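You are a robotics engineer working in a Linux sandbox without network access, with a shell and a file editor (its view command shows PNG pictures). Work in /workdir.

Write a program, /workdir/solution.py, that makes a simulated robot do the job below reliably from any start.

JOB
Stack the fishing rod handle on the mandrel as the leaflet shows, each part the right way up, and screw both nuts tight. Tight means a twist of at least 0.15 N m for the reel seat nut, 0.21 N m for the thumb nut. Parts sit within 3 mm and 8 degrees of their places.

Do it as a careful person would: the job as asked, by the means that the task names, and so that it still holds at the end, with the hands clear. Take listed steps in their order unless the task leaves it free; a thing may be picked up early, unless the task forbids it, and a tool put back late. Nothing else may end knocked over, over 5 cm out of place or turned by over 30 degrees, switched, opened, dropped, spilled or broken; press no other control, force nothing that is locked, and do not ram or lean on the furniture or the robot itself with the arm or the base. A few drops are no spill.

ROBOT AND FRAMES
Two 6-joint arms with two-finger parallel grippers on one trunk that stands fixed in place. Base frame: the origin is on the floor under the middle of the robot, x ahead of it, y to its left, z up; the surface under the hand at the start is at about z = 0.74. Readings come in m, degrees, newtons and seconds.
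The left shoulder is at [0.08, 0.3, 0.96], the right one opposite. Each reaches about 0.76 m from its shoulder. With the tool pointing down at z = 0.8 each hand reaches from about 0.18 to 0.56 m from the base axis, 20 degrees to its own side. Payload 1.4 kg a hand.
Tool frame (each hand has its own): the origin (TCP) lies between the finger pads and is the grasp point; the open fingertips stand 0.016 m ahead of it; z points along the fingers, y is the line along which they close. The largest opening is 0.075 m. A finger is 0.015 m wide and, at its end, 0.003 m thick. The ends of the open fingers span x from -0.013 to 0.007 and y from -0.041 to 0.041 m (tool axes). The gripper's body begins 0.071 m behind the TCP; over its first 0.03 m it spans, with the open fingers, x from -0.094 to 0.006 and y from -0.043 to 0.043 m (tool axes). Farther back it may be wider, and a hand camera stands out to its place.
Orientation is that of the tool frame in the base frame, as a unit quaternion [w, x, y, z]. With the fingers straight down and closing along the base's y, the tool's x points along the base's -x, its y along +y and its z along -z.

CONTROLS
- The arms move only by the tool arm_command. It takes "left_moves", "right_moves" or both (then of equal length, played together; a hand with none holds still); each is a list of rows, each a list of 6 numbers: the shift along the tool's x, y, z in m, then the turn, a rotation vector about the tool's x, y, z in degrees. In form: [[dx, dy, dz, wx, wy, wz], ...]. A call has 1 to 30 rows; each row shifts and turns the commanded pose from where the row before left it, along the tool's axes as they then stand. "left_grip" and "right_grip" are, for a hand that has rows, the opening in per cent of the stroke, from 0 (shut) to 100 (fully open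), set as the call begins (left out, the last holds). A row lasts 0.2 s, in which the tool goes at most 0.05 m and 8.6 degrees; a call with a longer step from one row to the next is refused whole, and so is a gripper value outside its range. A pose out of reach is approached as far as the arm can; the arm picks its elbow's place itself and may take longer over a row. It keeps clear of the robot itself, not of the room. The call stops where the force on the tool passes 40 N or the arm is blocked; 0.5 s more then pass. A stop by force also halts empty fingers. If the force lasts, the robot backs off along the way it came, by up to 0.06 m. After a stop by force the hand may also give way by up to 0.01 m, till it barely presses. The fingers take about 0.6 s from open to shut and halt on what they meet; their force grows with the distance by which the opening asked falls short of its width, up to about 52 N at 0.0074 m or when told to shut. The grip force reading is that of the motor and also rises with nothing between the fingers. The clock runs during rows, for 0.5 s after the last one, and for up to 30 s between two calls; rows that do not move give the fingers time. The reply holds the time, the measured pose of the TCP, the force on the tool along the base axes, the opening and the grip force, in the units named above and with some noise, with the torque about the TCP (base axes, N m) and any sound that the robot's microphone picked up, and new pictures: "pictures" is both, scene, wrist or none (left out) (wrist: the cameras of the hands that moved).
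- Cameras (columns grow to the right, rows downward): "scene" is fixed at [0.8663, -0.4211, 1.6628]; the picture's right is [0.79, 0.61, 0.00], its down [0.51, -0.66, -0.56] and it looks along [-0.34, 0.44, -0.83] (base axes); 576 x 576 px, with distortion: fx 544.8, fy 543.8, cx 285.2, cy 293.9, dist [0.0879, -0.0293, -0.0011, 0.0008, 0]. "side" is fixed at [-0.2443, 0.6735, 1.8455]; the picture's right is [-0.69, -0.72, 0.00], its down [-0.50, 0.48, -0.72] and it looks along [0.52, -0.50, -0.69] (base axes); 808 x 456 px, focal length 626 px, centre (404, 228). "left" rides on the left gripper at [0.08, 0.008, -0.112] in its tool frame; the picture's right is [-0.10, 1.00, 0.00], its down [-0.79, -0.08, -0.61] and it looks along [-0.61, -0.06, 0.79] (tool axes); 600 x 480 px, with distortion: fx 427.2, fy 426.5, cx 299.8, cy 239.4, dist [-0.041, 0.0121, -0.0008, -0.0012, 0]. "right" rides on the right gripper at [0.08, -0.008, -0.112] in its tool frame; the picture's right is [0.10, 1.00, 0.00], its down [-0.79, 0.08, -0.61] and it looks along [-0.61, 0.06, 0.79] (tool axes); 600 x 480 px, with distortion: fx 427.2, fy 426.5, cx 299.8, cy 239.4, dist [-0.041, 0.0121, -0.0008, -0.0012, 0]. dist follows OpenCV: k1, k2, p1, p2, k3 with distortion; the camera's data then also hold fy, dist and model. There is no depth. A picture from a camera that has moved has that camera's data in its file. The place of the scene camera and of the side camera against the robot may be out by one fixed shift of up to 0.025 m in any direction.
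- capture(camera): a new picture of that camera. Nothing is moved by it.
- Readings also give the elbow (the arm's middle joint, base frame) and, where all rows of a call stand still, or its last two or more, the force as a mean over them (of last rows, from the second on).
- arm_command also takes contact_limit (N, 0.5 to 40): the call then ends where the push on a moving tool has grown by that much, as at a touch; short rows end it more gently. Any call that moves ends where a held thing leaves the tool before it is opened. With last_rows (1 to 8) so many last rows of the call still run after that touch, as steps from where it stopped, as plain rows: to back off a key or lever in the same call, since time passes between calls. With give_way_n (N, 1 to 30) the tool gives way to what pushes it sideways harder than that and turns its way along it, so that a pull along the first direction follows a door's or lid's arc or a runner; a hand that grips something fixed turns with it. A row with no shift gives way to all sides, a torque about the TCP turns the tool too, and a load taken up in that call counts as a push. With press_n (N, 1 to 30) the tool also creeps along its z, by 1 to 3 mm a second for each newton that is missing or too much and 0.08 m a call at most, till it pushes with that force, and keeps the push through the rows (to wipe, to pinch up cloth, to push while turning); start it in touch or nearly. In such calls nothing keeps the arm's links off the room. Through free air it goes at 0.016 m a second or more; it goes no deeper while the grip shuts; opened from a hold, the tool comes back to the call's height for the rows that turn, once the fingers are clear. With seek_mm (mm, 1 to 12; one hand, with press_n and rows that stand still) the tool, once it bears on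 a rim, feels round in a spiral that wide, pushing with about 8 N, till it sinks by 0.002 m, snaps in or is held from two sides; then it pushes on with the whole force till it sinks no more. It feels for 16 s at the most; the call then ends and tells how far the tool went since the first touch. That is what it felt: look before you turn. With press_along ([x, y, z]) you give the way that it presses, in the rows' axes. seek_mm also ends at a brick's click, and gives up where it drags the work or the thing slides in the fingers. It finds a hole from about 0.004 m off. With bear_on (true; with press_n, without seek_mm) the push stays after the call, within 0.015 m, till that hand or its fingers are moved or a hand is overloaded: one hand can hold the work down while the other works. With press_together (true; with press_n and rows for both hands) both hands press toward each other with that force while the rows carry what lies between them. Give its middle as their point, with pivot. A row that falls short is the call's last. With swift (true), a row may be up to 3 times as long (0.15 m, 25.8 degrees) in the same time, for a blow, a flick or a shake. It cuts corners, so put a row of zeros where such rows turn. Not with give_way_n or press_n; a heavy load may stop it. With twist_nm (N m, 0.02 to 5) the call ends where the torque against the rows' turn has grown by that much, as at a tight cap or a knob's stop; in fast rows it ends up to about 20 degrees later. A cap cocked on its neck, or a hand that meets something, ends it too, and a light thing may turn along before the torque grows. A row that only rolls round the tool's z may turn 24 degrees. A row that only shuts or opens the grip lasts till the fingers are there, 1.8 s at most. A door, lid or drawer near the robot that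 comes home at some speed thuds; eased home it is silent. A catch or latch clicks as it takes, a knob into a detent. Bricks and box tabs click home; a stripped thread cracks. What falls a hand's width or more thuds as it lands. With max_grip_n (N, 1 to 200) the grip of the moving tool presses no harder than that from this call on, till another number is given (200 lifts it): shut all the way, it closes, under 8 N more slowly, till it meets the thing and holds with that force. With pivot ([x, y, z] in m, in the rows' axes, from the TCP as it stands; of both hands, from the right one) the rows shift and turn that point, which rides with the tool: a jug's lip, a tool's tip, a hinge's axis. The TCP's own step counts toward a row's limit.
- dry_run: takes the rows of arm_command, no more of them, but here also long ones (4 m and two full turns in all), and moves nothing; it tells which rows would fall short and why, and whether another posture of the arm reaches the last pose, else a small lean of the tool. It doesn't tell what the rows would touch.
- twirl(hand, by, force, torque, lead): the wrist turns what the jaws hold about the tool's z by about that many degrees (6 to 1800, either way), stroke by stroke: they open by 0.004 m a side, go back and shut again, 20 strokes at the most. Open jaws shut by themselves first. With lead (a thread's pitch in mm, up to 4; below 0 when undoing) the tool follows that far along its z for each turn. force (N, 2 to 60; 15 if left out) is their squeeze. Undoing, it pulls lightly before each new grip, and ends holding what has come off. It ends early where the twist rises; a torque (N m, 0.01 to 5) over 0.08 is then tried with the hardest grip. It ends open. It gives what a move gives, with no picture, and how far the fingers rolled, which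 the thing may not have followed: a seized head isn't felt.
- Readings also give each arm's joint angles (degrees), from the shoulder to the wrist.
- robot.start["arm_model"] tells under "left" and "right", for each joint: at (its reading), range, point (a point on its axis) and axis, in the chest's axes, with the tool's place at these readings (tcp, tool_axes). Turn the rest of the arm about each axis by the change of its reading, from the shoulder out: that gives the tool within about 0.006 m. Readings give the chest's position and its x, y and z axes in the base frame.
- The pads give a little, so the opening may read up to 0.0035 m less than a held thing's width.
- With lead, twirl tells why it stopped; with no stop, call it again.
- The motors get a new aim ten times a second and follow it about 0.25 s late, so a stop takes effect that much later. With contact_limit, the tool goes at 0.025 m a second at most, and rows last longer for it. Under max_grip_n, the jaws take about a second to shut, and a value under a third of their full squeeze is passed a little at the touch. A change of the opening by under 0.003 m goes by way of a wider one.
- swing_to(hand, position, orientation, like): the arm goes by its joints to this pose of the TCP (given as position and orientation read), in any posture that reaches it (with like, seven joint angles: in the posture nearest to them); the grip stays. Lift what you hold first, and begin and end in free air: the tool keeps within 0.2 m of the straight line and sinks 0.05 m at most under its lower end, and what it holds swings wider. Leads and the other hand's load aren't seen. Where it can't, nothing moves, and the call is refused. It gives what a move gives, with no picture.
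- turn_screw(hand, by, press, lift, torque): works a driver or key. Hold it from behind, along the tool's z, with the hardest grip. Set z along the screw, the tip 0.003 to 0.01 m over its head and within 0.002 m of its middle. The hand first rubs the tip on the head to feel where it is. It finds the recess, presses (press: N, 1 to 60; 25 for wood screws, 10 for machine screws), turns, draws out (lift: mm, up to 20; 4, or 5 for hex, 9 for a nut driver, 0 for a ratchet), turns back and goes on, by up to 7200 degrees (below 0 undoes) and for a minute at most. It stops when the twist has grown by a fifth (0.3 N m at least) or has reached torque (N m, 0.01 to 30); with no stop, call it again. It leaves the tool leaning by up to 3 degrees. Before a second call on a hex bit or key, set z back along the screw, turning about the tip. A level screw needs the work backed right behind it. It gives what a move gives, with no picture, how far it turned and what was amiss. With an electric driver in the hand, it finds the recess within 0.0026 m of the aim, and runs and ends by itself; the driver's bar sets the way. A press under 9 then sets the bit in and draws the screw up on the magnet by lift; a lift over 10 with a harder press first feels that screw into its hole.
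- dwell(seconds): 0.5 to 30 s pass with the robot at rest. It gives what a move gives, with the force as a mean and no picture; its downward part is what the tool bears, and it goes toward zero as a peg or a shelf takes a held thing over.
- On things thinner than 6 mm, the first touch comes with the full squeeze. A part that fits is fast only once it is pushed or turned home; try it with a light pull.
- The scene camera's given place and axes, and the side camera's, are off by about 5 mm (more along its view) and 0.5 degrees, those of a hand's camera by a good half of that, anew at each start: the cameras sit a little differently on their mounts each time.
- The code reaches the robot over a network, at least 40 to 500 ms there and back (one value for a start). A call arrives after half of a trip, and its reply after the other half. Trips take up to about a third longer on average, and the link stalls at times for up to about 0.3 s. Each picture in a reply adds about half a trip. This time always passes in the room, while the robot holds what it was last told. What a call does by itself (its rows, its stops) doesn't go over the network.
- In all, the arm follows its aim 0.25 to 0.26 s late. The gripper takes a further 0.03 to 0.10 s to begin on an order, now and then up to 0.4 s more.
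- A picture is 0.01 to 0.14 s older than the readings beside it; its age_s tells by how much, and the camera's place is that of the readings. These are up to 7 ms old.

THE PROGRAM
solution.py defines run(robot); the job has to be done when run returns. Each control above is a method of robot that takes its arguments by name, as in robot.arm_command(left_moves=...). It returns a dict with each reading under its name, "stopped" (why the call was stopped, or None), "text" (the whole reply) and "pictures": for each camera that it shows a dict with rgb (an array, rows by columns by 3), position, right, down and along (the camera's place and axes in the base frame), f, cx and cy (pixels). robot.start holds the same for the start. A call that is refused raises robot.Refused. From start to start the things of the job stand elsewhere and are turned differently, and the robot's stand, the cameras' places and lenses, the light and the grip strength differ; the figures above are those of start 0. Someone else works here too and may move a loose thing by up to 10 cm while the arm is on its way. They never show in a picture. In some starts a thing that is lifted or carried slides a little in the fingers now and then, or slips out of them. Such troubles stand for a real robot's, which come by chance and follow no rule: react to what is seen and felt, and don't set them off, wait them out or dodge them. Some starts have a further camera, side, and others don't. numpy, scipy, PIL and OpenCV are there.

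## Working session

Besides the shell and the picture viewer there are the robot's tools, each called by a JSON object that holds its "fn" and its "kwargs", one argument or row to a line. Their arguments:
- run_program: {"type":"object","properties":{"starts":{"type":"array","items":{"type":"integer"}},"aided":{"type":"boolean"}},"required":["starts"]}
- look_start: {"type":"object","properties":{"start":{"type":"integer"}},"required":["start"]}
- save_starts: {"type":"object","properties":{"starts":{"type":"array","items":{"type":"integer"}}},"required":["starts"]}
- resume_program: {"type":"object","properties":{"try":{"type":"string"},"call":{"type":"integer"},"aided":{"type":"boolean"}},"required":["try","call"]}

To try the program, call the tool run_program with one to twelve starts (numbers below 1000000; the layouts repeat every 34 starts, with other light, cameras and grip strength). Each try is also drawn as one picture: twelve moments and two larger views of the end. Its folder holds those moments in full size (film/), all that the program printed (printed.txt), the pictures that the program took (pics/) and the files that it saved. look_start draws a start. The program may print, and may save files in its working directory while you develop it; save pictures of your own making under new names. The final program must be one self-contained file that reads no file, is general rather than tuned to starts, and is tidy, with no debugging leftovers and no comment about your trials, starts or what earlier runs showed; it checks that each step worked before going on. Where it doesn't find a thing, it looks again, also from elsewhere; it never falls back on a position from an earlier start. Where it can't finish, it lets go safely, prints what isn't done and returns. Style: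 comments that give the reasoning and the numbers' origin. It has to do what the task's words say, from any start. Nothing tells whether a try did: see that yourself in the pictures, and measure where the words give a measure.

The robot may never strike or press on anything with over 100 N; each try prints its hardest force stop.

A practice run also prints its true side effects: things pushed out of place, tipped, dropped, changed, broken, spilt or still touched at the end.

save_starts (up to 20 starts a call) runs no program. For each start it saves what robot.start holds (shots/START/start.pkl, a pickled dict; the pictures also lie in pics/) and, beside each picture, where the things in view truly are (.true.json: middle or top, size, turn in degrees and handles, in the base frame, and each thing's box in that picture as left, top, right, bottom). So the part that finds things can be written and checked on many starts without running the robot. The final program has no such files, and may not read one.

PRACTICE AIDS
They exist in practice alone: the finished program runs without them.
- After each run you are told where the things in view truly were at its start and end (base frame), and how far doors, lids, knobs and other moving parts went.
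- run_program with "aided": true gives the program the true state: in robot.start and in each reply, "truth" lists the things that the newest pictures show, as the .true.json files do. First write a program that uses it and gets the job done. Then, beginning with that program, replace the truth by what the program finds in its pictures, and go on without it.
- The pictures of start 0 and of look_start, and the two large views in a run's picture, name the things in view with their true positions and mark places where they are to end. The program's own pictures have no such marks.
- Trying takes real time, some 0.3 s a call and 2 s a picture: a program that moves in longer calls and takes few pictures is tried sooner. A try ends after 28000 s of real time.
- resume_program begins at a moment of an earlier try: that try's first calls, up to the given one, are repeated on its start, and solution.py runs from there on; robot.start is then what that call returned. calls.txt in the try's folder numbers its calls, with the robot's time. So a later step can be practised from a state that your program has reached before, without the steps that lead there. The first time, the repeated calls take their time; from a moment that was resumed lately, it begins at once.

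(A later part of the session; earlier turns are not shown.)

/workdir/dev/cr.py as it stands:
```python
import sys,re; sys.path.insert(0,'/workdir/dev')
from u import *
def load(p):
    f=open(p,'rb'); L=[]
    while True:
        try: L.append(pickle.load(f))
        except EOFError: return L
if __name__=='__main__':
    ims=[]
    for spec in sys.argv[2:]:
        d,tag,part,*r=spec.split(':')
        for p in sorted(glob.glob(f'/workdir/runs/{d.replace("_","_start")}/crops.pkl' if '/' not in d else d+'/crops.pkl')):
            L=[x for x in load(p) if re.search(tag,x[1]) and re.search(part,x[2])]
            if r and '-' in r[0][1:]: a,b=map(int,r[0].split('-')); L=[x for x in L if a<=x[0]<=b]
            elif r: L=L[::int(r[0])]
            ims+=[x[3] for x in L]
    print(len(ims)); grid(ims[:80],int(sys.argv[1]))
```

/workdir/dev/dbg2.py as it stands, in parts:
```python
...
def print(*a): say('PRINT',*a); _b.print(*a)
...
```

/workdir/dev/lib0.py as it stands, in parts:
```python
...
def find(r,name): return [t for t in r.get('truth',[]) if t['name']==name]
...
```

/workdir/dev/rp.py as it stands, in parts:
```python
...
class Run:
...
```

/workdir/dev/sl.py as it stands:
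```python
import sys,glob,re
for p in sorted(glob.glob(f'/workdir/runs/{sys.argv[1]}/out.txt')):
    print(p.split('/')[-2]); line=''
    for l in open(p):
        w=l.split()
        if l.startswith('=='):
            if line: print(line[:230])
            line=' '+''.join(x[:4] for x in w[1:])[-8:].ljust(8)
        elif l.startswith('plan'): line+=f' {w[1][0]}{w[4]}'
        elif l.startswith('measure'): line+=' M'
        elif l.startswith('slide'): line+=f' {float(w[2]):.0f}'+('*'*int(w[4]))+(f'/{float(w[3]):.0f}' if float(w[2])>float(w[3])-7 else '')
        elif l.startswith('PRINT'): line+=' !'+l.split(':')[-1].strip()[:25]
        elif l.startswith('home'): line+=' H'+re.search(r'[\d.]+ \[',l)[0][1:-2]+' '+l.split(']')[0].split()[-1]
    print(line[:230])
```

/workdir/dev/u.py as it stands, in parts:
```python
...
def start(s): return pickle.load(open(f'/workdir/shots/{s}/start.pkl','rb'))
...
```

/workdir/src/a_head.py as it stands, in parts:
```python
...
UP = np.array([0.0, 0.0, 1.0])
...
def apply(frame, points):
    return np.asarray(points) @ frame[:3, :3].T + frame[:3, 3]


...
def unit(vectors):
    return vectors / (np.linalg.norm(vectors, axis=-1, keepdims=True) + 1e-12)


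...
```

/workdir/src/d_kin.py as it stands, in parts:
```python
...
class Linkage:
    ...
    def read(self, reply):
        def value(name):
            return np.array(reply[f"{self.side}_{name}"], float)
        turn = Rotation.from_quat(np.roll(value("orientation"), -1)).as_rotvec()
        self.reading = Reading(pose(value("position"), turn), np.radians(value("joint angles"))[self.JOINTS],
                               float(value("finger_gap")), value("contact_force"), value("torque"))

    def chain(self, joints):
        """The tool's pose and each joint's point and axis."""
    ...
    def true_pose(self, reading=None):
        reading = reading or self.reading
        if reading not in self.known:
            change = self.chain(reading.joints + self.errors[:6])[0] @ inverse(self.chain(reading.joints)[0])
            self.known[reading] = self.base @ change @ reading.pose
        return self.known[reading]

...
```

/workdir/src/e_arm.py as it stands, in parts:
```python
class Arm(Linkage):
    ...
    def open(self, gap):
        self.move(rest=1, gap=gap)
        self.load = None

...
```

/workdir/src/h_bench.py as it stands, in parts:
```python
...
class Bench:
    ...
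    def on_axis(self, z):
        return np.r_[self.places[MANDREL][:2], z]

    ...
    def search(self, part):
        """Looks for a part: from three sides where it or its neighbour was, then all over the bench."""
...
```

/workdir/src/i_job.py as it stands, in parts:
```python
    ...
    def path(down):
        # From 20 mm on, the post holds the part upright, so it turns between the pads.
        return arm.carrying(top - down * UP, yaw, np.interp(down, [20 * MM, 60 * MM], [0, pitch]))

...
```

```bash
cd /workdir && python3 dev/sl.py '020_*' | cut -c1-150
```

```text
020_start11
 buttcap  l52 M 2* 10 39 154 261/262 H.77 0.3
 burlring l52 M 6 12 45 180 242/244 H.72 0.7
 corkring l52 M 7 14 53 207 228/231 H.83 -0.1
 burlring l52 M 6 12 43 172 205/206 H.81 0.4
 corkring l52 M 6 13 47 187/193 191/193 H.84 0.5
 burlring l40 M 8 14 46 163/168 163*/168 H.84 0.4
 trimring r52 M M 6 13 52 153/155 H.76 0.7
 reelseat r52 M M 8 16 64 145/147 H.9 0.9
 woodinse l52 M 7 14 49/49 M 5 11 40 71/73 H.82 1.6
 slidhood r52 !the held thing left the t !sliding hood, cushion rin
020_start15
 buttcap  l52 M 6 14 48 190 260/262 H.79 0.5
 burlring l52 M 6 12 47 186 242/244 H.78 0.4
 corkring l52 M 2* 8 14 52 205 228/231 H.83 0.
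 burlring l52 M 6 11 42 166 203/206 H.82 0.4
 corkring l52 M 6 12 42 167 191/193 H.82 0.8
 burlring l46 M 7 14 51 162/168 163*/168 H.83 0.2
 trimring r52 M 5 10 39 151/155 H.71 0.6
 reelseat r52 M 6 13 46 142/147 142*/147 H.88 0.3
 woodinse l52 M 7 14 47/49 M 5 11 40 70/73 H.82 2.1
 slidhood r52 M 7 14 48/49 M 5 10 33/35 H.76 1.5
 cushring r52 M 6 12 46/49 M 6 12 18/19 H.76 2.
 lseatnut r52 M 5 11 41 48/49 M 6/9 H.74 1.1
 tapefore l52 M 6 14 52 57/59 H.87 0.2
 windchec r52 !the fingers didn't close 
 windchec r52 !it stands elsewhere than 
 windchec r52 M 6 11 26/29 H.79 0.8
 clamwash r52 M -0* -1* 11/16 16/16 H.69 0.7
 thumnut  r49 M 6/11 9/11 H.83 1.2 !PRINT All parts are stack
020_start19
 buttcap  l52 M 2* 11 41 161 260/262 H.79 -2.
 burlring l52 M 7 14 55 216 241/244 H.76 -1.3
 corkring l52 M 7 15 55 213 226/231 226*/231 H.73 -1.5
 burlring l52 M 6 12 44 174 200/206 200*/206 H.73 -0.9
 corkring l52 M 2* 13 44 173 188/193 188*/193 H.77 -0.7
 burlring l40 M 6 13 39 149 158* H.8 -0.9
 trimring r52 M 6 12 45 152/155 H.75 1.3
 reelseat r52 M 8 15 53 144/147 H.87 0.7
 woodinse l52 M 7 14 49/49 M 6 13 50 72/73 H.81 1.6
 slidhood r52 M 8 15 49/49 M 5 11 33/35 H.73 1.4
 cushring r52 M 5 11 42/49 47/49 M 7 14/19 16*/19 H.66 2.8
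 lseatnut r52 M 7 14 48/49 M 5/9 7*/9 H.7 0.9
 tapefore l52 M 8 15 58/59 H.82 -0.6
 windchec r52 M 6 12 26/29 H.72 1.4
 clamwash r52 M 6 11/16 14/16 H.51 0.8
 thumnut  l49 !it left the fingers H.42 2.4 H.14 -1.9 !it isn't on the rod
 thumnut  l49 M 6/11 10/11 H.82 0.1 !PRINT All parts are stack
020_start20
 buttcap  l52 M M 8 16 58 229 261/262 H.8 0.4
 burlring l52 M 5 11 44 173 242/244 H.76 1.8
 corkring l52 M 8 15 58 227/231 229/231 H.77 0.7
 burlring l52 M M 6 11 40 156 204/206 H.8 1.2
 corkring l52 M M 7 13 54 190/193 H.88 1.
 burlring l52 !it isn't where it was
 burlring l52 M M 0* 7 12 45 166/168 H.85 1.3
 trimring r52 M 6 13 52 154/155 H.75 1.1
 reelseat r52 M 1* 7 10* 38 143/147 143*/147 H.92 1.5
 woodinse l52 M 7 14 50/49 M 6 12 45 69/73 H.87 2.2
 slidhood r52 M 7 12 45/49 M 7 14 33/35 H.76 2.
 cushring r52 M 5 12 45/49 47*/49 M 5 10 17/19 H.69 2.6
 lseatnut r52 M 7 13 46/49 M 8/9 H.75 1.7
 tapefore l52 M M 9 37 58/59 H.91 1.2
 windchec r52 M 5 12 24/29 24*/29 H.81 1.7
 clamwash r52 M 1* 10/16 13/16 H.62 1.7
 thumnut  r49 M 0* 8/11 H.79 1.5 !PRINT All parts are stack
020_start3
 buttcap  l52 M 6 12 45 177 258/262 258*/262 H.77 -0.2
 burlring l52 M 0* 7 12 44 168 240/244 240*/244 H.76 0.5
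 corkring l52 M 1* 12 44 169 226/231 226*/231 H.8 0.3
 burlring l52 M 6 12 43 169 204/206 H.81 0.6
 corkring l52 !it isn't where it was
 corkring l52 M 7 14 50 187/193 187*/193 H.83 0.8
 burlring l40 M M 8 15 50 159 159* H.86 0.8
 trimring r52 M 8 14 56 152/155 H.77 0.4
 reelseat r52 M 8 16 65 145/147 H.89 0.2
 woodinse l52 M 6 13 48/49 M 7 14 56 71/73 H.85 2.7
 slidhood r52 M 6 12 45/49 M 7 14 34/35 H.73 1.3
 cushring r52 M 5 11 41 47/49 M -0* 11 17/19 H.78 1.9
 lseatnut r52 !it left the fingers H.35 -2.8 H.51 -2.3 !it isn't on the rod
 lseatnut r52 M 5 12 44/49 47/49 M 7/9 H.73 1.1
 tapefore l52 M 7 14 55/59 H.86 1.3
 windchec r52 M 5 8 14 27/29 H.79 0.8
 clamwash r52 M 5 9/16 12*/16 H.59 0.4
 thumnut  l49 M 6/11 8*/11 H.81 2.1 !PRINT All parts are stack
020_start4
 buttcap  l52 M 6 12 48 190 260/262 H.72 0.4
 burlring l52 M 6 12 44 175 242/244 H.73 0.5
 corkring l52 M 6 11 41 158 226/231 226*/231 H.74 0.1
 burlring l52 M 6 10 36 138 202/206 202*/206 H.81 0.4
 corkring l52 M 2* 11 41 162 190/193 H.86 0.6
 burlring l40 M 7 13 44 161 161* H.84 0.4
 trimring r52 M 8 16 63 154/155 H.76 -0.2
 reelseat r52 M 6 12 41 142/147 142*/147 H.9 -0.
 woodinse l52 M 8 15 48/49 M 7 14 56 72/73 H.85 1.2
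 slidhood r52 !it stands elsewhere than 
 slidhood r52 !it isn't where it was
 slidhood r52 M 8 14 48/49 M 6 12 34/35 H.75 1.1
 cushring r52 M 7 13 48/49 M 4 10 16/19 H.73 1.3
 lseatnut r52 M 6 13 47/49 M 5/9 9/9 H.76 0.1
 tapefore l52 M 6 11 39 55/59 55*/59 H.88 -0.1
 windchec r52 M 6 10 27/29 H.79 0.5
 clamwash r52 M 5 9 13/16 H.65 0.
 thumnut  r49 M 7/11 H.78 0.1 !PRINT All parts are stack
```

```bash
cd /workdir && cat > dev/nt.py <<'EOF'
import sys,glob,re
for p in sorted(glob.glob(f'/workdir/runs/{sys.argv[1]}/out.txt')):
    print(p.split('/')[-2]); line=''; n=0; last=None; tq=[]
    for l in list(open(p))+['== end']:
        w=l.split(); Y=re.findall(r'(\d\.\d+)\], (-?\d+)\.0, (\d+)\)',l)
        if l.startswith('=='):
            if line: print(line[:420])
            line=''; n=0; tq=[]
        elif l.startswith('holder'): line+=f' hold{float(w[2])*1e3:.1f}'
        elif l.startswith('nut'): last=(l.split(']')[1].split()[0],Y)
        elif l.startswith('stroke'):
            n+=1
            if w[3]!='None': line+=f' |{n}x run{max(tq,default=0)} stop@{w[1]} h{last[0]}'
            else: tq.append(float(w[2]))
        elif l.startswith('tighten'):
            if w[1]=='2': line+=' T(h'+last[0]+' '+'/'.join(y[1] for y in last[1])+')'
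            line+=f' {float(w[2])*100:.0f}'+(':'+'/'.join(y[1] for y in Y) if Y else '')
        elif re.search('sound|crack|heard|thud',l): line+=' SOUND['+l[l.find(' g')+8:].strip()[-60:]+']'
EOF
python3 dev/nt.py '020_*'
```

```text
020_start11
020_start15
 hold23.2 |15x run0.08 stop@65 h2.9 T(h2.9 -52/-46) 14:-54/-46 17:-55/-46 8:-57/-46 13:-59/-46 8:-61/-46 13:-63/-46 17:-65/-46 15:-67/-46 20:-69/-46 26:-71/-47 41:-73/-47
 |21x run0.1 stop@42 h1.5 T(h1.3 119/-46) 57:119/-46
020_start19
 hold23.8 |15x run0.09 stop@47 h1.1 T(h0.7 -58/-46) 14:-58/-46 13:-60/-46 15:-62/-46 19:-64/-46 23:-66/-46 20:-67/-46 20:-68/-46 22:-68/-46 26:-69/-46 21:-69/-46 17:-69/-46 27:-69/-46 28:-70/-46 35:-72/-46 33:-74/-48 32:-76/-50 48:-78/-51
 |21x run0.1 stop@49 h0.7 T(h0.4 91/-51) 46:91/-51 34:91/-51 18:91/-51 30:91/-51 36:91/-51 49:91/-51
020_start20
 hold24.0 |19x run0.11 stop@21 h3.1 T(h2.7 -56/-50) 9:-57/-50 16:-58/-50 15:-60/-50 24:-60/-50 13:-60/-50 25:-60/-50 35:-61/-50 25:-63/-52 18:-65/-54 17:-67/-56 15:-69/-58 7:-72/-60 18:-73/-61 22:-75/-63 29:-77/-64 29:-78/-65 38:-79/-65 41:-81/-66
 |30x run0.13 stop@6 h2.1 T(h2.2 -179/-65) 81:-179/-65
020_start3
 hold23.0 |15x run0.08 stop@35 h2.9 T(h2.5 -82/-64) 3:-83/-64 10:-86/-64 15:-87/-64 15:-89/-64 9:-91/-64 7:-93/-64 15:-95/-64 10:-97/-64 19:-99/-64 7:-101/-64 37:-103/-64 36:-104/-65 52:-105/-66
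 |21x run0.07 stop@40 h2.2 T(h2.2 151/-66) 20:151/-66 49:151/-66
020_start4
 hold23.2 |15x run0.07 stop@20 h1.9 T(h1.8 -67/-64) 22:-68/-64 11:-70/-64 14:-71/-64 16:-73/-64 18:-75/-64 21:-77/-64 43:-79/-65
 |21x run0.07 stop@38 h1.8 T(h1.7 163/-65) 55:163/-65
```

View /workdir/runs/020_start20/film.png

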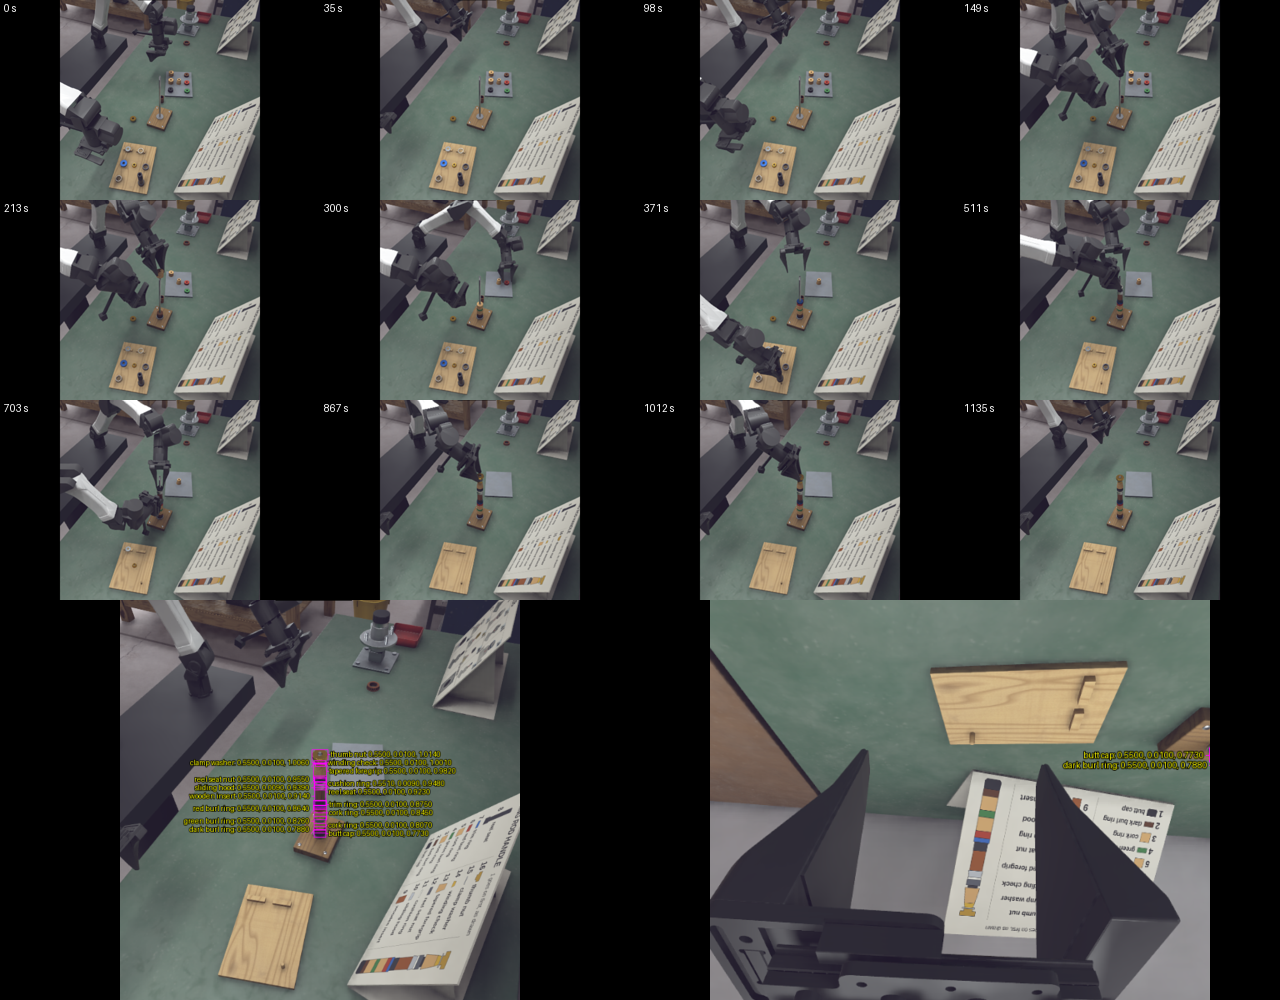

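```bash
cd /workdir && cat > dev/tq.py <<'EOF'
import sys; sys.path.insert(0,'/workdir/dev')
from rp import *
np.set_printoptions(precision=2,suppress=True,linewidth=200)
for nm in sys.argv[1:]:
    r=Run(nm); tot={}; print(nm)
    for k,n,part,l in r.events:
        if k not in('nut','tighten'): continue
        Y=[int(y[1]) for y in re.findall(r'(\d\.\d+)\], (-?\d+)\.0, (\d+)\)',l)]
        rel=Y[0]-(Y[1] if 'seat' in part else 0)
        if part not in tot: tot[part]=[0,rel]
        tot[part]=[tot[part][0]+(tot[part][1]-rel+60)%360-60,rel]
        if k=='tighten':
            q=r.L[n-1]; side='left' if 'left_moves' in q[1] else 'right'; a=r.b.arms[side=='right']; o=[]
            for h in (a,a.other):
                h.read(q[2]); F,T=h.reading.force,h.reading.torque; p=h.true_pose()[:3,3]
                fr,pts,ax=h.chain(h.reading.joints); jt=np.r_[np.cross(ax,fr[:3,3]-pts).T,ax.T].T@np.r_[F,T]
                o.append((F,T[2],T[2]+np.cross(p-r.b.on_axis(0),F)[2],jt))
            print(' ',part[:5],n,side[0],tot[part][0],'F',o[0][0].round(0),'Tz %.2f rod %.2f'%o[0][1:3],'j',o[0][3][3:],'holder %.2f %.2f'%o[1][1:3] if 'seat' in part else '')
EOF
OMP_NUM_THREADS=1 python3 dev/tq.py 020_15 020_19 020_20 020_3 020_4
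```

```text
020_15
  reel  447 r 1071 F [4. 1. 2.] Tz 0.14 rod 0.16 j [-0.7   0.16 -0.18] holder -0.12 -0.12
  reel  449 r 1072 F [3. 0. 1.] Tz 0.17 rod 0.19 j [-0.78  0.21 -0.35] holder -0.17 -0.16
  reel  451 r 1074 F [ 3.  0. -0.] Tz 0.08 rod 0.10 j [-0.51  0.26 -0.15] holder -0.06 -0.06
  reel  453 r 1076 F [5. 3. 1.] Tz 0.13 rod 0.16 j [-1.13  0.13 -0.23] holder -0.09 -0.09
  reel  455 r 1078 F [4. 1. 1.] Tz 0.08 rod 0.10 j [-0.8   0.08 -0.16] holder -0.11 -0.12
  reel  457 r 1080 F [4. 1. 0.] Tz 0.13 rod 0.15 j [-0.69  0.18 -0.17] holder -0.11 -0.12
  reel  459 r 1082 F [ 4.  2. -1.] Tz 0.17 rod 0.19 j [-0.75  0.1  -0.23] holder -0.17 -0.18
  reel  461 r 1084 F [4. 2. 1.] Tz 0.15 rod 0.17 j [-0.88  0.02 -0.19] holder -0.13 -0.14
  reel  463 r 1086 F [5. 2. 0.] Tz 0.20 rod 0.22 j [-0.99  0.17 -0.26] holder -0.19 -0.20
  reel  465 r 1087 F [ 5.  2. -0.] Tz 0.26 rod 0.28 j [-0.96  0.07 -0.27] holder -0.24 -0.25
  reel  467 r 1089 F [ 5.  0. -0.] Tz 0.41 rod 0.43 j [-0.72  0.16 -0.29] holder -0.38 -0.39
  thumb 692 r 2268 F [ 6. -0.  2.] Tz 0.57 rod 0.61 j [-0.85  0.13 -0.32] 
020_19
  reel  466 l 1080 F [ 0. -1.  1.] Tz 0.14 rod 0.15 j [-0.39 -0.05  0.17] holder -0.11 -0.12
  reel  468 l 1082 F [-1.  1.  0.] Tz 0.13 rod 0.13 j [0.07 0.19 0.05] holder -0.16 -0.16
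  reel  470 l 1084 F [ 1. -1.  1.] Tz 0.15 rod 0.15 j [-0.43  0.04  0.13] holder -0.10 -0.10
  reel  472 l 1086 F [ 1. -1.  2.] Tz 0.19 rod 0.19 j [-0.49  0.11  0.14] holder -0.13 -0.14
  reel  474 l 1088 F [-0. -1.  2.] Tz 0.23 rod 0.24 j [-0.46  0.04  0.2 ] holder -0.20 -0.21
  reel  476 l 1089 F [ 1. -1.  1.] Tz 0.20 rod 0.20 j [-0.37  0.04  0.2 ] holder -0.19 -0.20
  reel  478 l 1090 F [ 0. -1.  2.] Tz 0.20 rod 0.21 j [-0.47 -0.02  0.18] holder -0.22 -0.23
  reel  480 l 1090 F [ 1. -1.  0.] Tz 0.22 rod 0.22 j [-0.24  0.03  0.23] holder -0.20 -0.21
  reel  482 l 1091 F [ 0. -1.  1.] Tz 0.26 rod 0.26 j [-0.25  0.01  0.29] holder -0.20 -0.22
  reel  484 l 1091 F [ 1. -1. -0.] Tz 0.21 rod 0.21 j [-0.17  0.11  0.21] holder -0.21 -0.22
  reel  486 l 1091 F [-1. -0. -0.] Tz 0.17 rod 0.17 j [0.05 0.   0.19] holder -0.19 -0.20
  reel  488 l 1091 F [-1. -0. -0.] Tz 0.27 rod 0.28 j [ 0.15 -0.02  0.29] holder -0.24 -0.25
  reel  490 l 1092 F [ 0. -0.  0.] Tz 0.28 rod 0.28 j [-0.14  0.11  0.24] holder -0.27 -0.28
  reel  492 l 1094 F [-0. -1. -0.] Tz 0.35 rod 0.35 j [0.08 0.13 0.3 ] holder -0.34 -0.35
  reel  494 l 1094 F [-1. -1.  1.] Tz 0.33 rod 0.34 j [-0.06 -0.01  0.33] holder -0.29 -0.31
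  reel  496 l 1094 F [-1. -0.  0.] Tz 0.32 rod 0.33 j [0.03 0.03 0.33] holder -0.23 -0.25
  reel  498 l 1095 F [ 2. -2.  0.] Tz 0.48 rod 0.47 j [-0.61  0.25  0.32] holder -0.44 -0.45
  thumb 726 l 2265 F [ 2. -4.  3.] Tz 0.46 rod 0.50 j [-0.76  0.02  0.2 ] 
  thumb 728 l 2265 F [ 3. -5. -0.] Tz 0.34 rod 0.38 j [-0.94 -0.25  0.37] 
  thumb 730 l 2265 F [ 2. -2.  0.] Tz 0.18 rod 0.20 j [-0.49 -0.13  0.17] 
  thumb 732 l 2265 F [ 2. -2.  1.] Tz 0.30 rod 0.32 j [-0.56  0.07  0.2 ] 
  thumb 734 l 2265 F [ 2. -2.  1.] Tz 0.36 rod 0.38 j [-0.53 -0.02  0.26] 
  thumb 736 l 2265 F [ 2. -2.  0.] Tz 0.49 rod 0.51 j [-0.49  0.09  0.36] 
020_20
  reel  546 l 1084 F [ 2. -1.  1.] Tz 0.09 rod 0.09 j [-0.55  0.09  0.04] holder -0.08 -0.09
  reel  548 l 1085 F [ 2. -2.  1.] Tz 0.16 rod 0.17 j [-0.68 -0.01  0.12] holder -0.15 -0.16
  reel  550 l 1087 F [ 1. -2.  1.] Tz 0.15 rod 0.16 j [-0.55 -0.23  0.24] holder -0.11 -0.12
  reel  552 l 1087 F [ 1. -2. -1.] Tz 0.24 rod 0.24 j [-0.26  0.05  0.18] holder -0.19 -0.20
  reel  554 l 1087 F [ 1. -1.  2.] Tz 0.13 rod 0.13 j [-0.51  0.06  0.11] holder -0.12 -0.12
  reel  556 l 1087 F [ 2. -1. -0.] Tz 0.25 rod 0.25 j [-0.51  0.09  0.25] holder -0.22 -0.23
  reel  558 l 1088 F [-1. -2.  0.] Tz 0.35 rod 0.36 j [-0.19  0.06  0.21] holder -0.33 -0.34
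  reel  560 l 1088 F [ 1. -1. -0.] Tz 0.25 rod 0.25 j [-0.42 -0.01  0.3 ] holder -0.22 -0.23
  reel  562 l 1088 F [ 2. -2.  1.] Tz 0.18 rod 0.18 j [-0.72 -0.02  0.2 ] holder -0.17 -0.17
  reel  564 l 1088 F [-1. -1.  0.] Tz 0.17 rod 0.18 j [-0.05 -0.08  0.17] holder -0.14 -0.15
  reel  566 l 1088 F [ 2. -1. -1.] Tz 0.15 rod 0.14 j [-0.29  0.17  0.12] holder -0.08 -0.08
  reel  568 l 1089 F [-1.  1. -0.] Tz 0.07 rod 0.07 j [0.18 0.02 0.06] holder -0.08 -0.08
  reel  570 l 1089 F [ 1. -2.  1.] Tz 0.18 rod 0.18 j [-0.36 -0.1   0.23] holder -0.14 -0.15
  reel  572 l 1089 F [ 0. -1.  1.] Tz 0.22 rod 0.22 j [-0.25 -0.06  0.31] holder -0.18 -0.18
  reel  574 l 1090 F [-1.  0. -1.] Tz 0.29 rod 0.30 j [0.31 0.12 0.25] holder -0.25 -0.26
  reel  576 l 1090 F [-0. -2. -2.] Tz 0.29 rod 0.30 j [ 0.17 -0.06  0.33] holder -0.28 -0.29
  reel  578 l 1091 F [ 1. -2. -1.] Tz 0.38 rod 0.38 j [-0.23  0.02  0.41] holder -0.32 -0.33
  reel  580 l 1092 F [ 2. -2.  1.] Tz 0.41 rod 0.40 j [-0.65  0.19  0.31] holder -0.37 -0.38
  thumb 848 l 2267 F [ 4. -6.  1.] Tz 0.81 rod 0.85 j [-1.15  0.01  0.57] 
020_3
  reel  496 l 1081 F [ 1.  1. -0.] Tz 0.03 rod 0.02 j [-0.11  0.15  0.04] holder -0.07 -0.08
  reel  498 l 1084 F [-0.  0.  2.] Tz 0.10 rod 0.10 j [-0.23  0.05  0.14] holder -0.04 -0.04
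  reel  500 l 1085 F [-1.  0.  3.] Tz 0.15 rod 0.15 j [-0.46  0.14  0.18] holder -0.10 -0.09
  reel  502 l 1087 F [-3.  1.  2.] Tz 0.15 rod 0.16 j [0.18 0.1  0.14] holder -0.12 -0.13
  reel  504 l 1089 F [ 1. -0.  2.] Tz 0.09 rod 0.09 j [-0.58  0.07  0.13] holder -0.07 -0.08
  reel  506 l 1091 F [-3.  1.  0.] Tz 0.07 rod 0.07 j [0.21 0.08 0.05] holder -0.08 -0.08
  reel  508 l 1093 F [-3.  0.  1.] Tz 0.15 rod 0.16 j [ 0.25 -0.03  0.13] holder -0.12 -0.12
  reel  510 l 1095 F [-0. -1.  1.] Tz 0.10 rod 0.10 j [-0.36 -0.06  0.14] holder -0.11 -0.12
  reel  512 l 1097 F [0. 0. 0.] Tz 0.19 rod 0.19 j [-0.29  0.17  0.17] holder -0.08 -0.09
  reel  514 l 1099 F [-2.  0.  0.] Tz 0.07 rod 0.08 j [ 0.11 -0.02  0.06] holder -0.06 -0.06
  reel  516 l 1101 F [-0. -1. -1.] Tz 0.37 rod 0.38 j [-0.01  0.16  0.21] holder -0.30 -0.31
  reel  518 l 1101 F [ 1. -1.  1.] Tz 0.36 rod 0.36 j [-0.39  0.19  0.27] holder -0.25 -0.27
  reel  520 l 1101 F [-2. -1. -1.] Tz 0.52 rod 0.53 j [0.17 0.17 0.35] holder -0.49 -0.51
  thumb 735 l 2267 F [-1. -1.  1.] Tz 0.20 rod 0.20 j [-0.08  0.17  0.07] 
  thumb 737 l 2267 F [ 2. -4.  0.] Tz 0.49 rod 0.52 j [-0.66 -0.2   0.39] 
020_4
  reel  473 l 1077 F [ 1. -0.  2.] Tz 0.22 rod 0.22 j [-0.33  0.15  0.17] holder -0.22 -0.22
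  reel  475 l 1079 F [-0. -1.  1.] Tz 0.11 rod 0.12 j [-0.35 -0.13  0.17] holder -0.14 -0.14
  reel  477 l 1080 F [ 1. -1.  2.] Tz 0.14 rod 0.14 j [-0.41  0.06  0.13] holder -0.15 -0.16
  reel  479 l 1082 F [ 0. -2.  2.] Tz 0.16 rod 0.17 j [-0.46 -0.08  0.18] holder -0.17 -0.17
  reel  481 l 1084 F [-1.  1.  1.] Tz 0.18 rod 0.18 j [0.13 0.23 0.05] holder -0.16 -0.17
  reel  483 l 1086 F [ 1. -0.  1.] Tz 0.21 rod 0.21 j [-0.34  0.14  0.17] holder -0.19 -0.20
  reel  485 l 1087 F [ 1. -3.  1.] Tz 0.43 rod 0.44 j [-0.49  0.06  0.25] holder -0.35 -0.36
  thumb 701 l 2264 F [ 1. -3.  3.] Tz 0.55 rod 0.57 j [-0.6   0.15  0.33] 
```

```bash
cd /workdir && grep -ih "sound\|crack\|thud\|click" runs/020_*/out.txt | sed 's/.* g[0-9.]*\/[0-9]* //' | cut -c1-200 | sort | uniq -c; f(){ awk "/== $2/{f=1} f" runs/020_start$1/out.txt | grep -v "cap t0\|^travel" | cut -c1-150 | head -$3; }; f 15 winding 26; f 4 sliding 17; f 11 sliding 22
```

```text
== winding check
plan right 2 0 52 0.02
  #496 arm t651/1598 R11 [ 429.5 -290.6  828.6] F[-0.4 -0.1  0.5] Tz0.01 g34.8/0
sight 0.92 0.08 [ 1.3 -1.4  0.2]
  #498 arm t653/1601 R5 [ 458.9 -291.3  779.6] F[-0.2 -0.1  0.9] Tz-0.02 g34.8/0
sight 0.82 0.08 [ 1.8  0.4 -0.8]
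foot [ 470.3 -288.5  748.5] [ 2.2 -1.2 -0.5]
  #500 arm t654/1603 R2 [ 459.3 -291.1  765. ] F[-0.3  0.4  1.5] Tz0.02 g34.8/0
  #501 arm t655/1604 R1 [ 460.5 -290.   764.9] F[-0.5 -0.7  0.6] Tz-0.03 g34.8/0
  #502 arm t656/1604 R1 [ 460.1 -290.2  760.9] F[-0.1  0.4  1.2] Tz0.0 g34.8/0
  #503 arm t658/1606 R1 [ 460.7 -290.4  760.8] F[ 0.  -1.1 -0.2] Tz-0.01 g0.0/36
  #504 arm t659/1607 R1 [ 460.7 -290.4  760.8] F[0.  0.3 0.3] Tz0.03 g35.2/0
  #505 arm t661/1608 R4 [ 461.2 -291.1  805.9] F[ 0.9 -0.4 -1.8] Tz-0.01 g35.2/0
PRINT winding check: the fingers didn't close on it
== winding check
plan right -10 -12 52 0.04
  #506 arm t662/1609 R4 [ 434.2 -283.3  826.8] F[-1.4 -0.2 -0.9] Tz0.02 g35.2/0
sight 0.92 0.09 [12.1  1.3  2.5]
  #508 arm t664/1611 R6 [ 475.5 -287.2  779.5] F[-1.6 -0.1  0.5] Tz0.0 g35.2/0
sight 0.85 0.08 [ 2.3 -0.1 -0.3]
foot [ 485.5 -287.4  749. ] [15.1  1.1  0.5]
  #510 arm t666/1613 R4 [ 475.3 -287.   823.6] F[ 0.1 -0.5 -1.5] Tz0.0 g35.2/0
PRINT winding check: it stands elsewhere than planned
== winding check
plan right 14 12 52 0.02
  #511 arm t668/1614 R5 [ 451.4 -296.4  827.8] F[-0.6  0.  -0.1] Tz-0.01 g35.2/0
== sliding hood
plan right 5 0 52 0.01
  #282 arm t369/707 R10 [ 383.7 -270.1  832. ] F[-0.3 -0.1 -0.3] Tz-0.02 g42.0/0
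sight 0.93 0.16 [ 1.8  0.9 -0.8]
  #284 arm t370/711 R5 [ 411.6 -268.7  783.9] F[0.1 0.2 1.5] Tz0.01 g42.0/0
sight 0.57 0.08 [2.9 1.4 5.8]
foot [ 407.8 -267.5  757.4] [-8.4 -0.3  8.3]
  #286 arm t372/713 R4 [ 412.3 -268.4  828.2] F[-0.1  0.6 -1.2] Tz0.0 g42.0/0
PRINT sliding hood: it stands elsewhere than planned
== sliding hood
plan right -7 -12 52 0.0
  #287 arm t373/715 R4 [ 375.6 -263.8  838.4] F[ 1.6 -0.2 -0.7] Tz0.02 g42.0/0
sight 0.22 0.49 [5.2 2.3 7. ]
PRINT sliding hood: it isn't where it was
== sliding hood
  #289 arm t375/718 R4 [ 317.7 -276.8  879.2] F[-0.4  0.3 -0.5] Tz0.0 g75.0/0
search sliding hood [ 407.8 -267.5  757.4] 0 [(np.float64(0.86), array([ 491.2, -256. ,  740. ])), (np.float64(0.86), array([ 491.2, -255.9,  740. ]))
== sliding hood
plan right 9 0 52 0.01
  #285 arm t420/774 R9 [ 375.  -251.1  821.2] F[0.2 0.4 0.3] Tz0.0 g42.0/0
sight 0.93 0.02 [ 2.3  0.3 -1.1]
  #287 arm t422/777 R5 [ 405.9 -249.2  774.1] F[0.2 0.3 2.4] Tz-0.01 g42.0/0
sight 0.83 0.35 [ 4.   0.5 -2.3]
foot [ 413.8 -244.1  747.1] [ 3.6  0.3 -2. ]
  #289 arm t424/780 R2 [ 407.9 -248.9  758.4] F[-0.1 -0.1  1.3] Tz0.01 g42.0/0
  #290 arm t424/781 R1 [ 408.6 -248.4  757.4] F[ 0.  -0.5 -0.9] Tz-0.02 g42.0/0
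  #291 arm t425/781 R1 [ 408.7 -249.1  753.9] F[-0.7 -0.4  0.8] Tz-0.06 g42.0/0
  #292 arm t426/782 R1 [ 408.5 -247.9  752.7] F[-0.8 -0.1  1. ] Tz0.01 g42.0/0
  #293 arm t428/786 R1 [ 408.4 -248.   752.8] F[-0.7  0.7 -1.4] Tz0.0 g25.3/7
  #294 arm t430/788 R3 [ 408.8 -248.1  796.2] F[ 0.9 -0.4 -1.6] Tz-0.05 g21.0/0
  #295 arm t431/788 L4 [455.4  84.3 961. ] F[-0.7  0.6  1. ] Tz0.05 g75.0/0 stopped in row 1 (right hand): the held thing left the tool; the commanded
PRINT sliding hood: stopped in row 1 (right hand): the held thing left the tool; the commanded pose is now the measured one
  #296 arm t432/789 R2 [ 408.1 -248.   795.8] F[ 0.  -0.2  0.1] Tz-0.01 g0.3/0
PRINT Stopped: it left the fingers. Not done: sliding hood, cushion ring, reel seat nut, tapered foregrip, winding check, clamp washer, thumb nut.
  #297 arm t435/791 L10 [323.5 343.7 950. ] F[ 1.1 -0.1  1. ] Tz0.03 g75.0/0
  #298 arm t437/793 R7 [ 317.9 -342.   939.4] F[ 0.7 -0.9 -1.2] Tz0.03 g75.0/0
```

```bash
cd /workdir && cat > dev/gr.py <<'EOF'
import sys; sys.path.insert(0,'/workdir/dev')
from rp import *
res={}
for nm in sys.argv[2:]:
    r=Run(nm); feet=[k for k in r.K if k[0]=='foot']; held=[k for k in r.K if k[0]=='held']
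    for i,(_,n,part,foot) in enumerate(feet):
        if not re.search(sys.argv[1],part): continue
        nx=feet[i+1][1] if i+1<len(feet) else len(r.L)
        c=[m for m in range(n,nx) if r.L[m][1].get('left_grip')==0 or r.L[m][1].get('right_grip')==0]
        if not c: continue
        a=r.b.arms['right_grip' in r.L[c[0]][1]]
        def rel(f,m):
            while 'left_position' not in r.L[m][2]: m-=1
            a.read(r.L[m][2]); T=a.true_pose(); d=apply(T,[.0055,0,.016])-f
            return '%4.1f %4.1f %4.1f g%.1f/%.0f'%(d@unit(np.cross(T[:3,1],UP))*1e3,d@T[:3,1]*1e3,d[2]*1e3,a.reading.gap*1e3,r.L[m][2][a.side+'_finger_force'])
        h=[k for k in held if n<k[1]<nx]
        tr=[t['centre'] for t in r.L[n][2].get('truth',[]) if t['name']==part]
        res.setdefault(part,[]).append(f'{nm:7}'+' close '+rel(foot,c[0])+(' | held '+rel(h[0][3][0][:3,3],h[0][1]) if h else ' | ---'))
for k,v in res.items(): print(k); print('\n'.join(v))
EOF
OMP_NUM_THREADS=1 python3 dev/gr.py 'hood|winding|foregrip|trim' 020_15 020_19 020_20 020_3 020_4 020_11 017_7 017_1 017_9
```

```text
trim ring
020_15  close  2.0  0.3  1.3 g28.0/21 | held  2.7 -0.1  0.9 g28.0/21
020_19  close  1.5 -0.3  1.7 g27.7/25 | held  4.9  0.3  1.5 g27.7/25
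020_20  close  0.9 -1.0  1.0 g27.7/25 | held  3.6  0.4  1.4 g27.7/25
020_3   close  1.6 -0.6  1.6 g26.9/21 | held  2.9  0.2  1.7 g26.9/21
020_4   close  1.4 -0.4  1.2 g26.9/22 | held  3.5 -0.2  0.2 g26.9/21
020_11  close  1.5  0.3  1.6 g27.0/22 | held  7.0 -0.2  1.7 g27.0/22
017_7   close  1.6 -0.6  1.4 g27.4/26 | held  1.9  0.5  1.2 g27.4/25
017_1   close  1.2 -0.1  1.9 g26.7/22 | held  2.9  0.7  1.7 g26.7/21
017_9   close  2.1 -1.2  1.3 g27.9/21 | held  3.6 -0.0  1.8 g27.9/22
sliding hood
020_15  close  2.5  0.9  0.7 g24.8/9 | held  2.7  0.1  1.9 g24.4/7
020_19  close  2.8 -0.8  1.6 g25.9/8 | held  4.1  0.4  2.0 g25.9/8
020_20  close  2.5 -0.2  1.8 g24.7/10 | held  5.1 -0.2  0.5 g24.7/11
020_3   close  1.6 -0.2  0.7 g25.4/11 | held  4.5 -0.0  1.3 g25.4/11
020_4   close  1.9  0.1  1.5 g24.7/6 | held  4.2 -0.2  2.2 g24.6/7
020_11  close  1.7 -0.1  0.4 g25.3/7 | ---
017_7   close  2.6  1.0  0.5 g24.7/10 | held  2.9 -0.1  1.8 g24.7/11
017_1   close  1.3 -0.5  0.5 g25.7/9 | held  3.2  0.4  0.8 g25.7/9
017_9   close  0.9 -0.9  1.2 g24.6/9 | held  2.6  0.3  1.6 g24.6/8
tapered foregrip
020_15  close  2.8  0.3  0.8 g25.2/14 | held  5.0  0.2 -0.9 g25.2/15
020_19  close  2.1  0.0  1.4 g25.2/12 | held  5.5  0.0  1.7 g25.2/11
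020_20  close  0.2 -0.1 -0.0 g25.3/12 | held  1.0  0.1  3.3 g24.7/9
020_3   close  2.0  1.0  2.0 g25.3/16 | held  2.8 -0.0  1.2 g25.1/15
020_4   close  1.6 -0.2  1.6 g25.2/13 | held  2.2 -0.6  1.0 g25.2/13
017_7   close  0.9  0.3  1.3 g25.5/14 | held  1.9  0.2  1.4 g25.3/13
winding check
020_15  close  1.3 -0.5  0.7 g0.0/36 | ---
020_15  close  2.3  0.5  1.0 g17.2/8 | held  1.8 -0.1  1.3 g17.2/8
020_19  close  2.5  0.2  1.8 g17.6/5 | held  3.6  0.2  2.7 g17.6/4
020_20  close  2.2  0.4  1.7 g17.3/7 | held  4.9  0.6  2.4 g16.8/4
020_3   close  1.9  0.0  0.9 g17.4/9 | held  4.0 -0.1  1.6 g17.3/8
020_4   close  1.8 -0.3  0.8 g17.5/6 | held  3.7 -0.0  1.5 g17.5/6
017_7   close  2.4  0.8  1.7 g16.8/5 | held  2.2 -0.1  2.8 g16.8/5
```

```bash
cd /workdir && cat > dev/dr.py <<'EOF'
import sys; sys.path.insert(0,'/workdir/dev')
from rp import *
for nm in sys.argv[1:]:
    r=Run(nm)
    for k,n,part,l in r.events:
        if k=='PRINT' and re.search('left the|isn.t where|didn.t close',l):
            def tr(rng):
                for m in rng:
                    t=[(t['centre'],t['yaw'],t['tilt']) for t in r.L[m][2].get('truth',[]) if t['name']==part and r.L[m][2]['pictures']]
                    if t: return t
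            m=n
            while 'left_position' not in r.L[m][2]: m-=1
            q=r.L[m]; s='left' if 'left_moves' in q[1] else 'right'
            print(nm,n,l[6:40],q[2][s+'_position'],(q[2]['stopped'] or '')[11:17],len(q[1][s+'_moves']),tr(range(n-1,-1,-1)),'->',tr(range(n+1,len(r.L))))
EOF
OMP_NUM_THREADS=1 python3 dev/dr.py 020_15 020_19 020_20 020_3 020_4 017_1 017_5 017_2 017_6 017_9 017_10
```

```text
020_15 505 winding check: the fingers didn't  [0.4612, -0.2911, 0.8059]  4 [([0.468, -0.288, 0.753], -89.0, 0)] -> [([0.483, -0.289, 0.753], -87.0, 0)]
020_19 578 thumb nut: it left the fingers [0.424, 0.1001, 0.9804] row 8  12 [([0.419, 0.077, 0.747], -82.0, 0)] -> [([0.417, 0.076, 0.747], -161.0, 0)]
020_20 203 red burl ring: it isn't where it w [0.5856, 0.3182, 0.8234]  10 [([0.602, 0.293, 0.755], -72.0, 0)] -> [([0.602, 0.293, 0.755], -72.0, 0)]
020_3 160 cork ring: it isn't where it was [0.3845, 0.3911, 0.8324]  11 [([0.5, 0.06, 0.807], -137.0, 0), ([0.423, 0.396, 0.762], -100.0, 0)] -> [([0.5, 0.06, 0.807], -137.0, 0), ([0.472, 0.359, 0.762], -105.0, 0)]
020_3 364 reel seat nut: it left the fingers [0.5529, -0.1819, 0.7978] row 1  14 [([0.557, -0.178, 0.754], -89.0, 0)] -> [([0.554, -0.179, 0.754], -88.0, 0)]
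020_4 288 sliding hood: it isn't where it wa [0.3756, -0.2638, 0.8384]  4 [([0.485, -0.257, 0.755], -95.0, 0)] -> [([0.485, -0.257, 0.755], -95.0, 0)]
017_1 258 red burl ring: it left the fingers [0.4772, 0.1517, 1.0119] row 11 16 [([0.65, 0.327, 0.755], -82.0, 0)] -> [([0.556, 0.231, 0.755], -41.0, 0)]
017_1 269 red burl ring: it left the fingers [0.4587, 0.1363, 1.0047] row 9  14 [([0.556, 0.231, 0.755], -41.0, 0)] -> [([0.516, 0.187, 0.746], -47.0, 0)]
017_1 457 cushion ring: it left the fingers [0.4757, 0.0439, 1.0643] row 13 13 [([0.49, -0.132, 0.759], -90.0, 0)] -> [([0.445, -0.011, 0.742], -114.0, 0)]
017_5 104 dark burl ring: it isn't where it  [0.5402, 0.3563, 0.8209]  3 [([0.517, 0.363, 0.755], -100.0, 0)] -> [([0.517, 0.363, 0.755], -100.0, 0)]
017_5 345 cork ring: it left the fingers [0.494, 0.0664, 1.058] row 15 15 [([0.5, 0.06, 0.807], -131.0, 0), ([0.458, 0.373, 0.762], -98.0, 0)] -> [([0.5, 0.06, 0.807], -131.0, 0), ([0.427, 0.1, 0.753], -153.0, 0)]
```

```bash
cd /workdir && f(){ awk "/== $2/{f=1} f" runs/020_start$1/out.txt | grep -v "cap t0\|^travel" | cut -c1-190 | head -$3; }; f 20 red 13; grep "missing\|^search" runs/020_*/out.txt runs/017_start[12569]*/out.txt | grep -v "\[\]" | sed 's/np.float64//g;s/array//g;s/runs.//;s/.out.txt//' | cut -c1-200; cat > dev/sv.py <<'EOF'
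import sys; sys.path.insert(0,'/workdir/dev')
from rp import *
for nm in sys.argv[1:]:
    r=Run(nm); T=r.start['truth']; o=[]
    for n,f in r.P:
        d=[(f-t['centre'])[:2]*1e3 for t in T if t['name']==n]
        if d: o.append((round(min(map(np.linalg.norm,d)),1),n))
    print(nm,dict(r.P)['mandrel'],len(r.P),[f'{n} {d}' for d,n in sorted(o)[-3:]])
EOF
OMP_NUM_THREADS=1 python3 dev/sv.py 020_15 020_19 020_20 020_3 020_4 020_11;  python3 dev/cr.py 8 "020_*:^c:red"
```

```text
== red burl ring
plan left -61 -60 52 0.41
  #202 arm t288/584 L10 [585.6 318.2 823.4] F[ 4.4  1.2 -0.5] Tz0.0 g44.2/0
sight 0.17 2.29 [-5.1  0.9 -5.8]
PRINT red burl ring: it isn't where it was
== red burl ring
  #204 arm t290/588 L9 [516.3 295.4 873.4] F[-2.3 -0.1 -0.9] Tz0.0 g75.0/0
search red burl ring [602.  293.5 749. ] 0 [(np.float64(0.89), array([609.1, 290.5, 740. ])), (np.float64(0.89), array([609.1, 290.5, 740. ])), (np.float64(0.98), array([600.6, 291.2, 749. ]
plan left -61 -60 52 1.22
  #206 arm t296/596 L9 [586.2 317.5 826. ] F[-1.9 -0.2  0.1] Tz0.0 g44.0/0
sight 0.98 0.06 [3.1 3.4 0.9]
  #208 arm t298/599 L5 [609.  298.3 778.8] F[ 2.6  1.4 -0.1] Tz0.0 g44.0/0
sight 0.91 0.01 [-2.   1.8 -0.9]
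020_start19:search thumb nut [360.   0. 749.] 0 [((0.94), ([411.5,  74.3, 740. ])), ((0.85), ([403.7,  65.1, 749. ])), ((0.74), ([393.9,  53.8, 760. ]))]
020_start20:missing ['red burl ring']
020_start20:search red burl ring [360.   0. 749.] 0 [((0.85), ([618.6, 312.4, 740. ])), ((0.85), ([618.6, 312.4, 740. ])), ((0.94), ([601.9, 293.5, 749. ])), ((0.94), ([602. , 293.5, 749. ])), ((0.8),
020_start20:search red burl ring [602.  293.5 749. ] 0 [((0.89), ([609.1, 290.5, 740. ])), ((0.89), ([609.1, 290.5, 740. ])), ((0.98), ([600.6, 291.2, 749. ])), ((0.98), ([600.6, 291.2, 749. ])), ((0.
020_start3:search cork ring [422.9 396.7 749. ] 0 [((0.87), ([482.9, 358.8, 740. ])), ((0.87), ([482.9, 358.8, 740. ])), ((0.96), ([472.5, 358.7, 749. ])), ((0.96), ([472.5, 358.7, 749. ])), ((0.85), 
020_start3:search reel seat nut [ 555.5 -178.   747.1] 0 [((0.75), ([ 558.6, -176.6,  740. ])), ((0.64), ([ 559.4, -175. ,  740. ])), ((0.65), ([ 555.7, -178.3,  740. ])), ((0.88), ([ 549. , -179.1,  
020_start4:search sliding hood [ 407.8 -267.5  757.4] 0 [((0.86), ([ 491.2, -256. ,  740. ])), ((0.86), ([ 491.2, -255.9,  740. ])), ((0.95), ([ 479.9, -257.6,  749. ])), ((0.95), ([ 479.9, -257.6,  7
017_start1:missing ['red burl ring']
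017_start1:search red burl ring [360.   0. 749.] 0 [((0.84), ([661.8, 339.5, 740. ])), ((0.91), ([643.5, 319. , 749. ])), ((0.78), ([621., 294., 760.]))]
017_start1:search red burl ring [649.  324.4 749.8] 0 [((0.69), ([561. , 223.8, 740. ])), ((0.78), ([556.4, 227.9, 749. ])), ((0.67), ([550.8, 232.9, 760. ]))]
017_start1:search red burl ring [557.4 228.1 748.3] 0 [((0.89), ([516.1, 185.5, 740. ])), ((0.98), ([509.6, 188.8, 749. ])), ((0.87), ([501.7, 192.7, 760. ]))]
017_start1:search cushion ring [ 489.9 -130.   756.3] 0 [((0.7), ([445.6,  -9.5, 740. ])), ((0.67), ([444. , -11.7, 740. ])), ((0.79), ([439.9, -17.6, 749. ])), ((0.75), ([438.4, -19.9, 749. ])), ((0.
017_start10:missing ['red burl ring']
017_start10:search red burl ring [360.   0. 749.] 0 [((0.86), ([631.8, 297.7, 740. ])), ((0.85), ([631.5, 297.4, 740. ])), ((0.94), ([614.7, 279.1, 749. ])), ((0.93), ([614.4, 278.7, 749. ])), ((0.81)
017_start2:missing ['red burl ring']
017_start2:search red burl ring [360.   0. 749.] 0 [((0.86), ([642.1, 312.1, 740. ])), ((0.86), ([642.2, 312.2, 740. ])), ((0.95), ([624.5, 293.2, 749. ])), ((0.95), ([624.6, 293.2, 749. ])), ((0.82),
017_start5:search dark burl ring [542.4 359.  749. ] 0 [((0.77), ([524. , 363.6, 740. ])), ((0.86), ([516.7, 362.7, 749. ])), ((0.75), ([507.8, 361.7, 760. ]))]
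017_start5:search cork ring [459.7 372.7 748.8] 40 [((0.87), ([426.3,  99.7, 740. ])), ((0.87), ([426.3,  99.7, 740. ])), ((0.96), ([420.7, 115. , 749. ])), ((0.96), ([420.8, 115. , 749. ])), ((0.85),
020_15 [ 0.5   -0.039  0.764] 17 ['cork ring 5.4', 'red burl ring 5.7', 'dark burl ring 6.9']
020_19 [0.498 0.06  0.764] 17 ['butt cap 4.2', 'red burl ring 4.7', 'dark burl ring 5.6']
020_20 [0.551 0.01  0.764] 16 ['reel seat nut 6.4', 'dark burl ring 6.7', 'green burl ring 6.7']
020_3 [0.499 0.059 0.764] 17 ['cushion ring 4.4', 'reel seat 5.1', 'reel seat nut 7.1']
020_4 [0.498 0.06  0.764] 17 ['cushion ring 4.9', 'reel seat 5.0', 'reel seat nut 7.0']
020_11 [0.499 0.06  0.764] 17 ['reel seat nut 5.0', 'green burl ring 5.5', 'dark burl ring 5.7']
23
```

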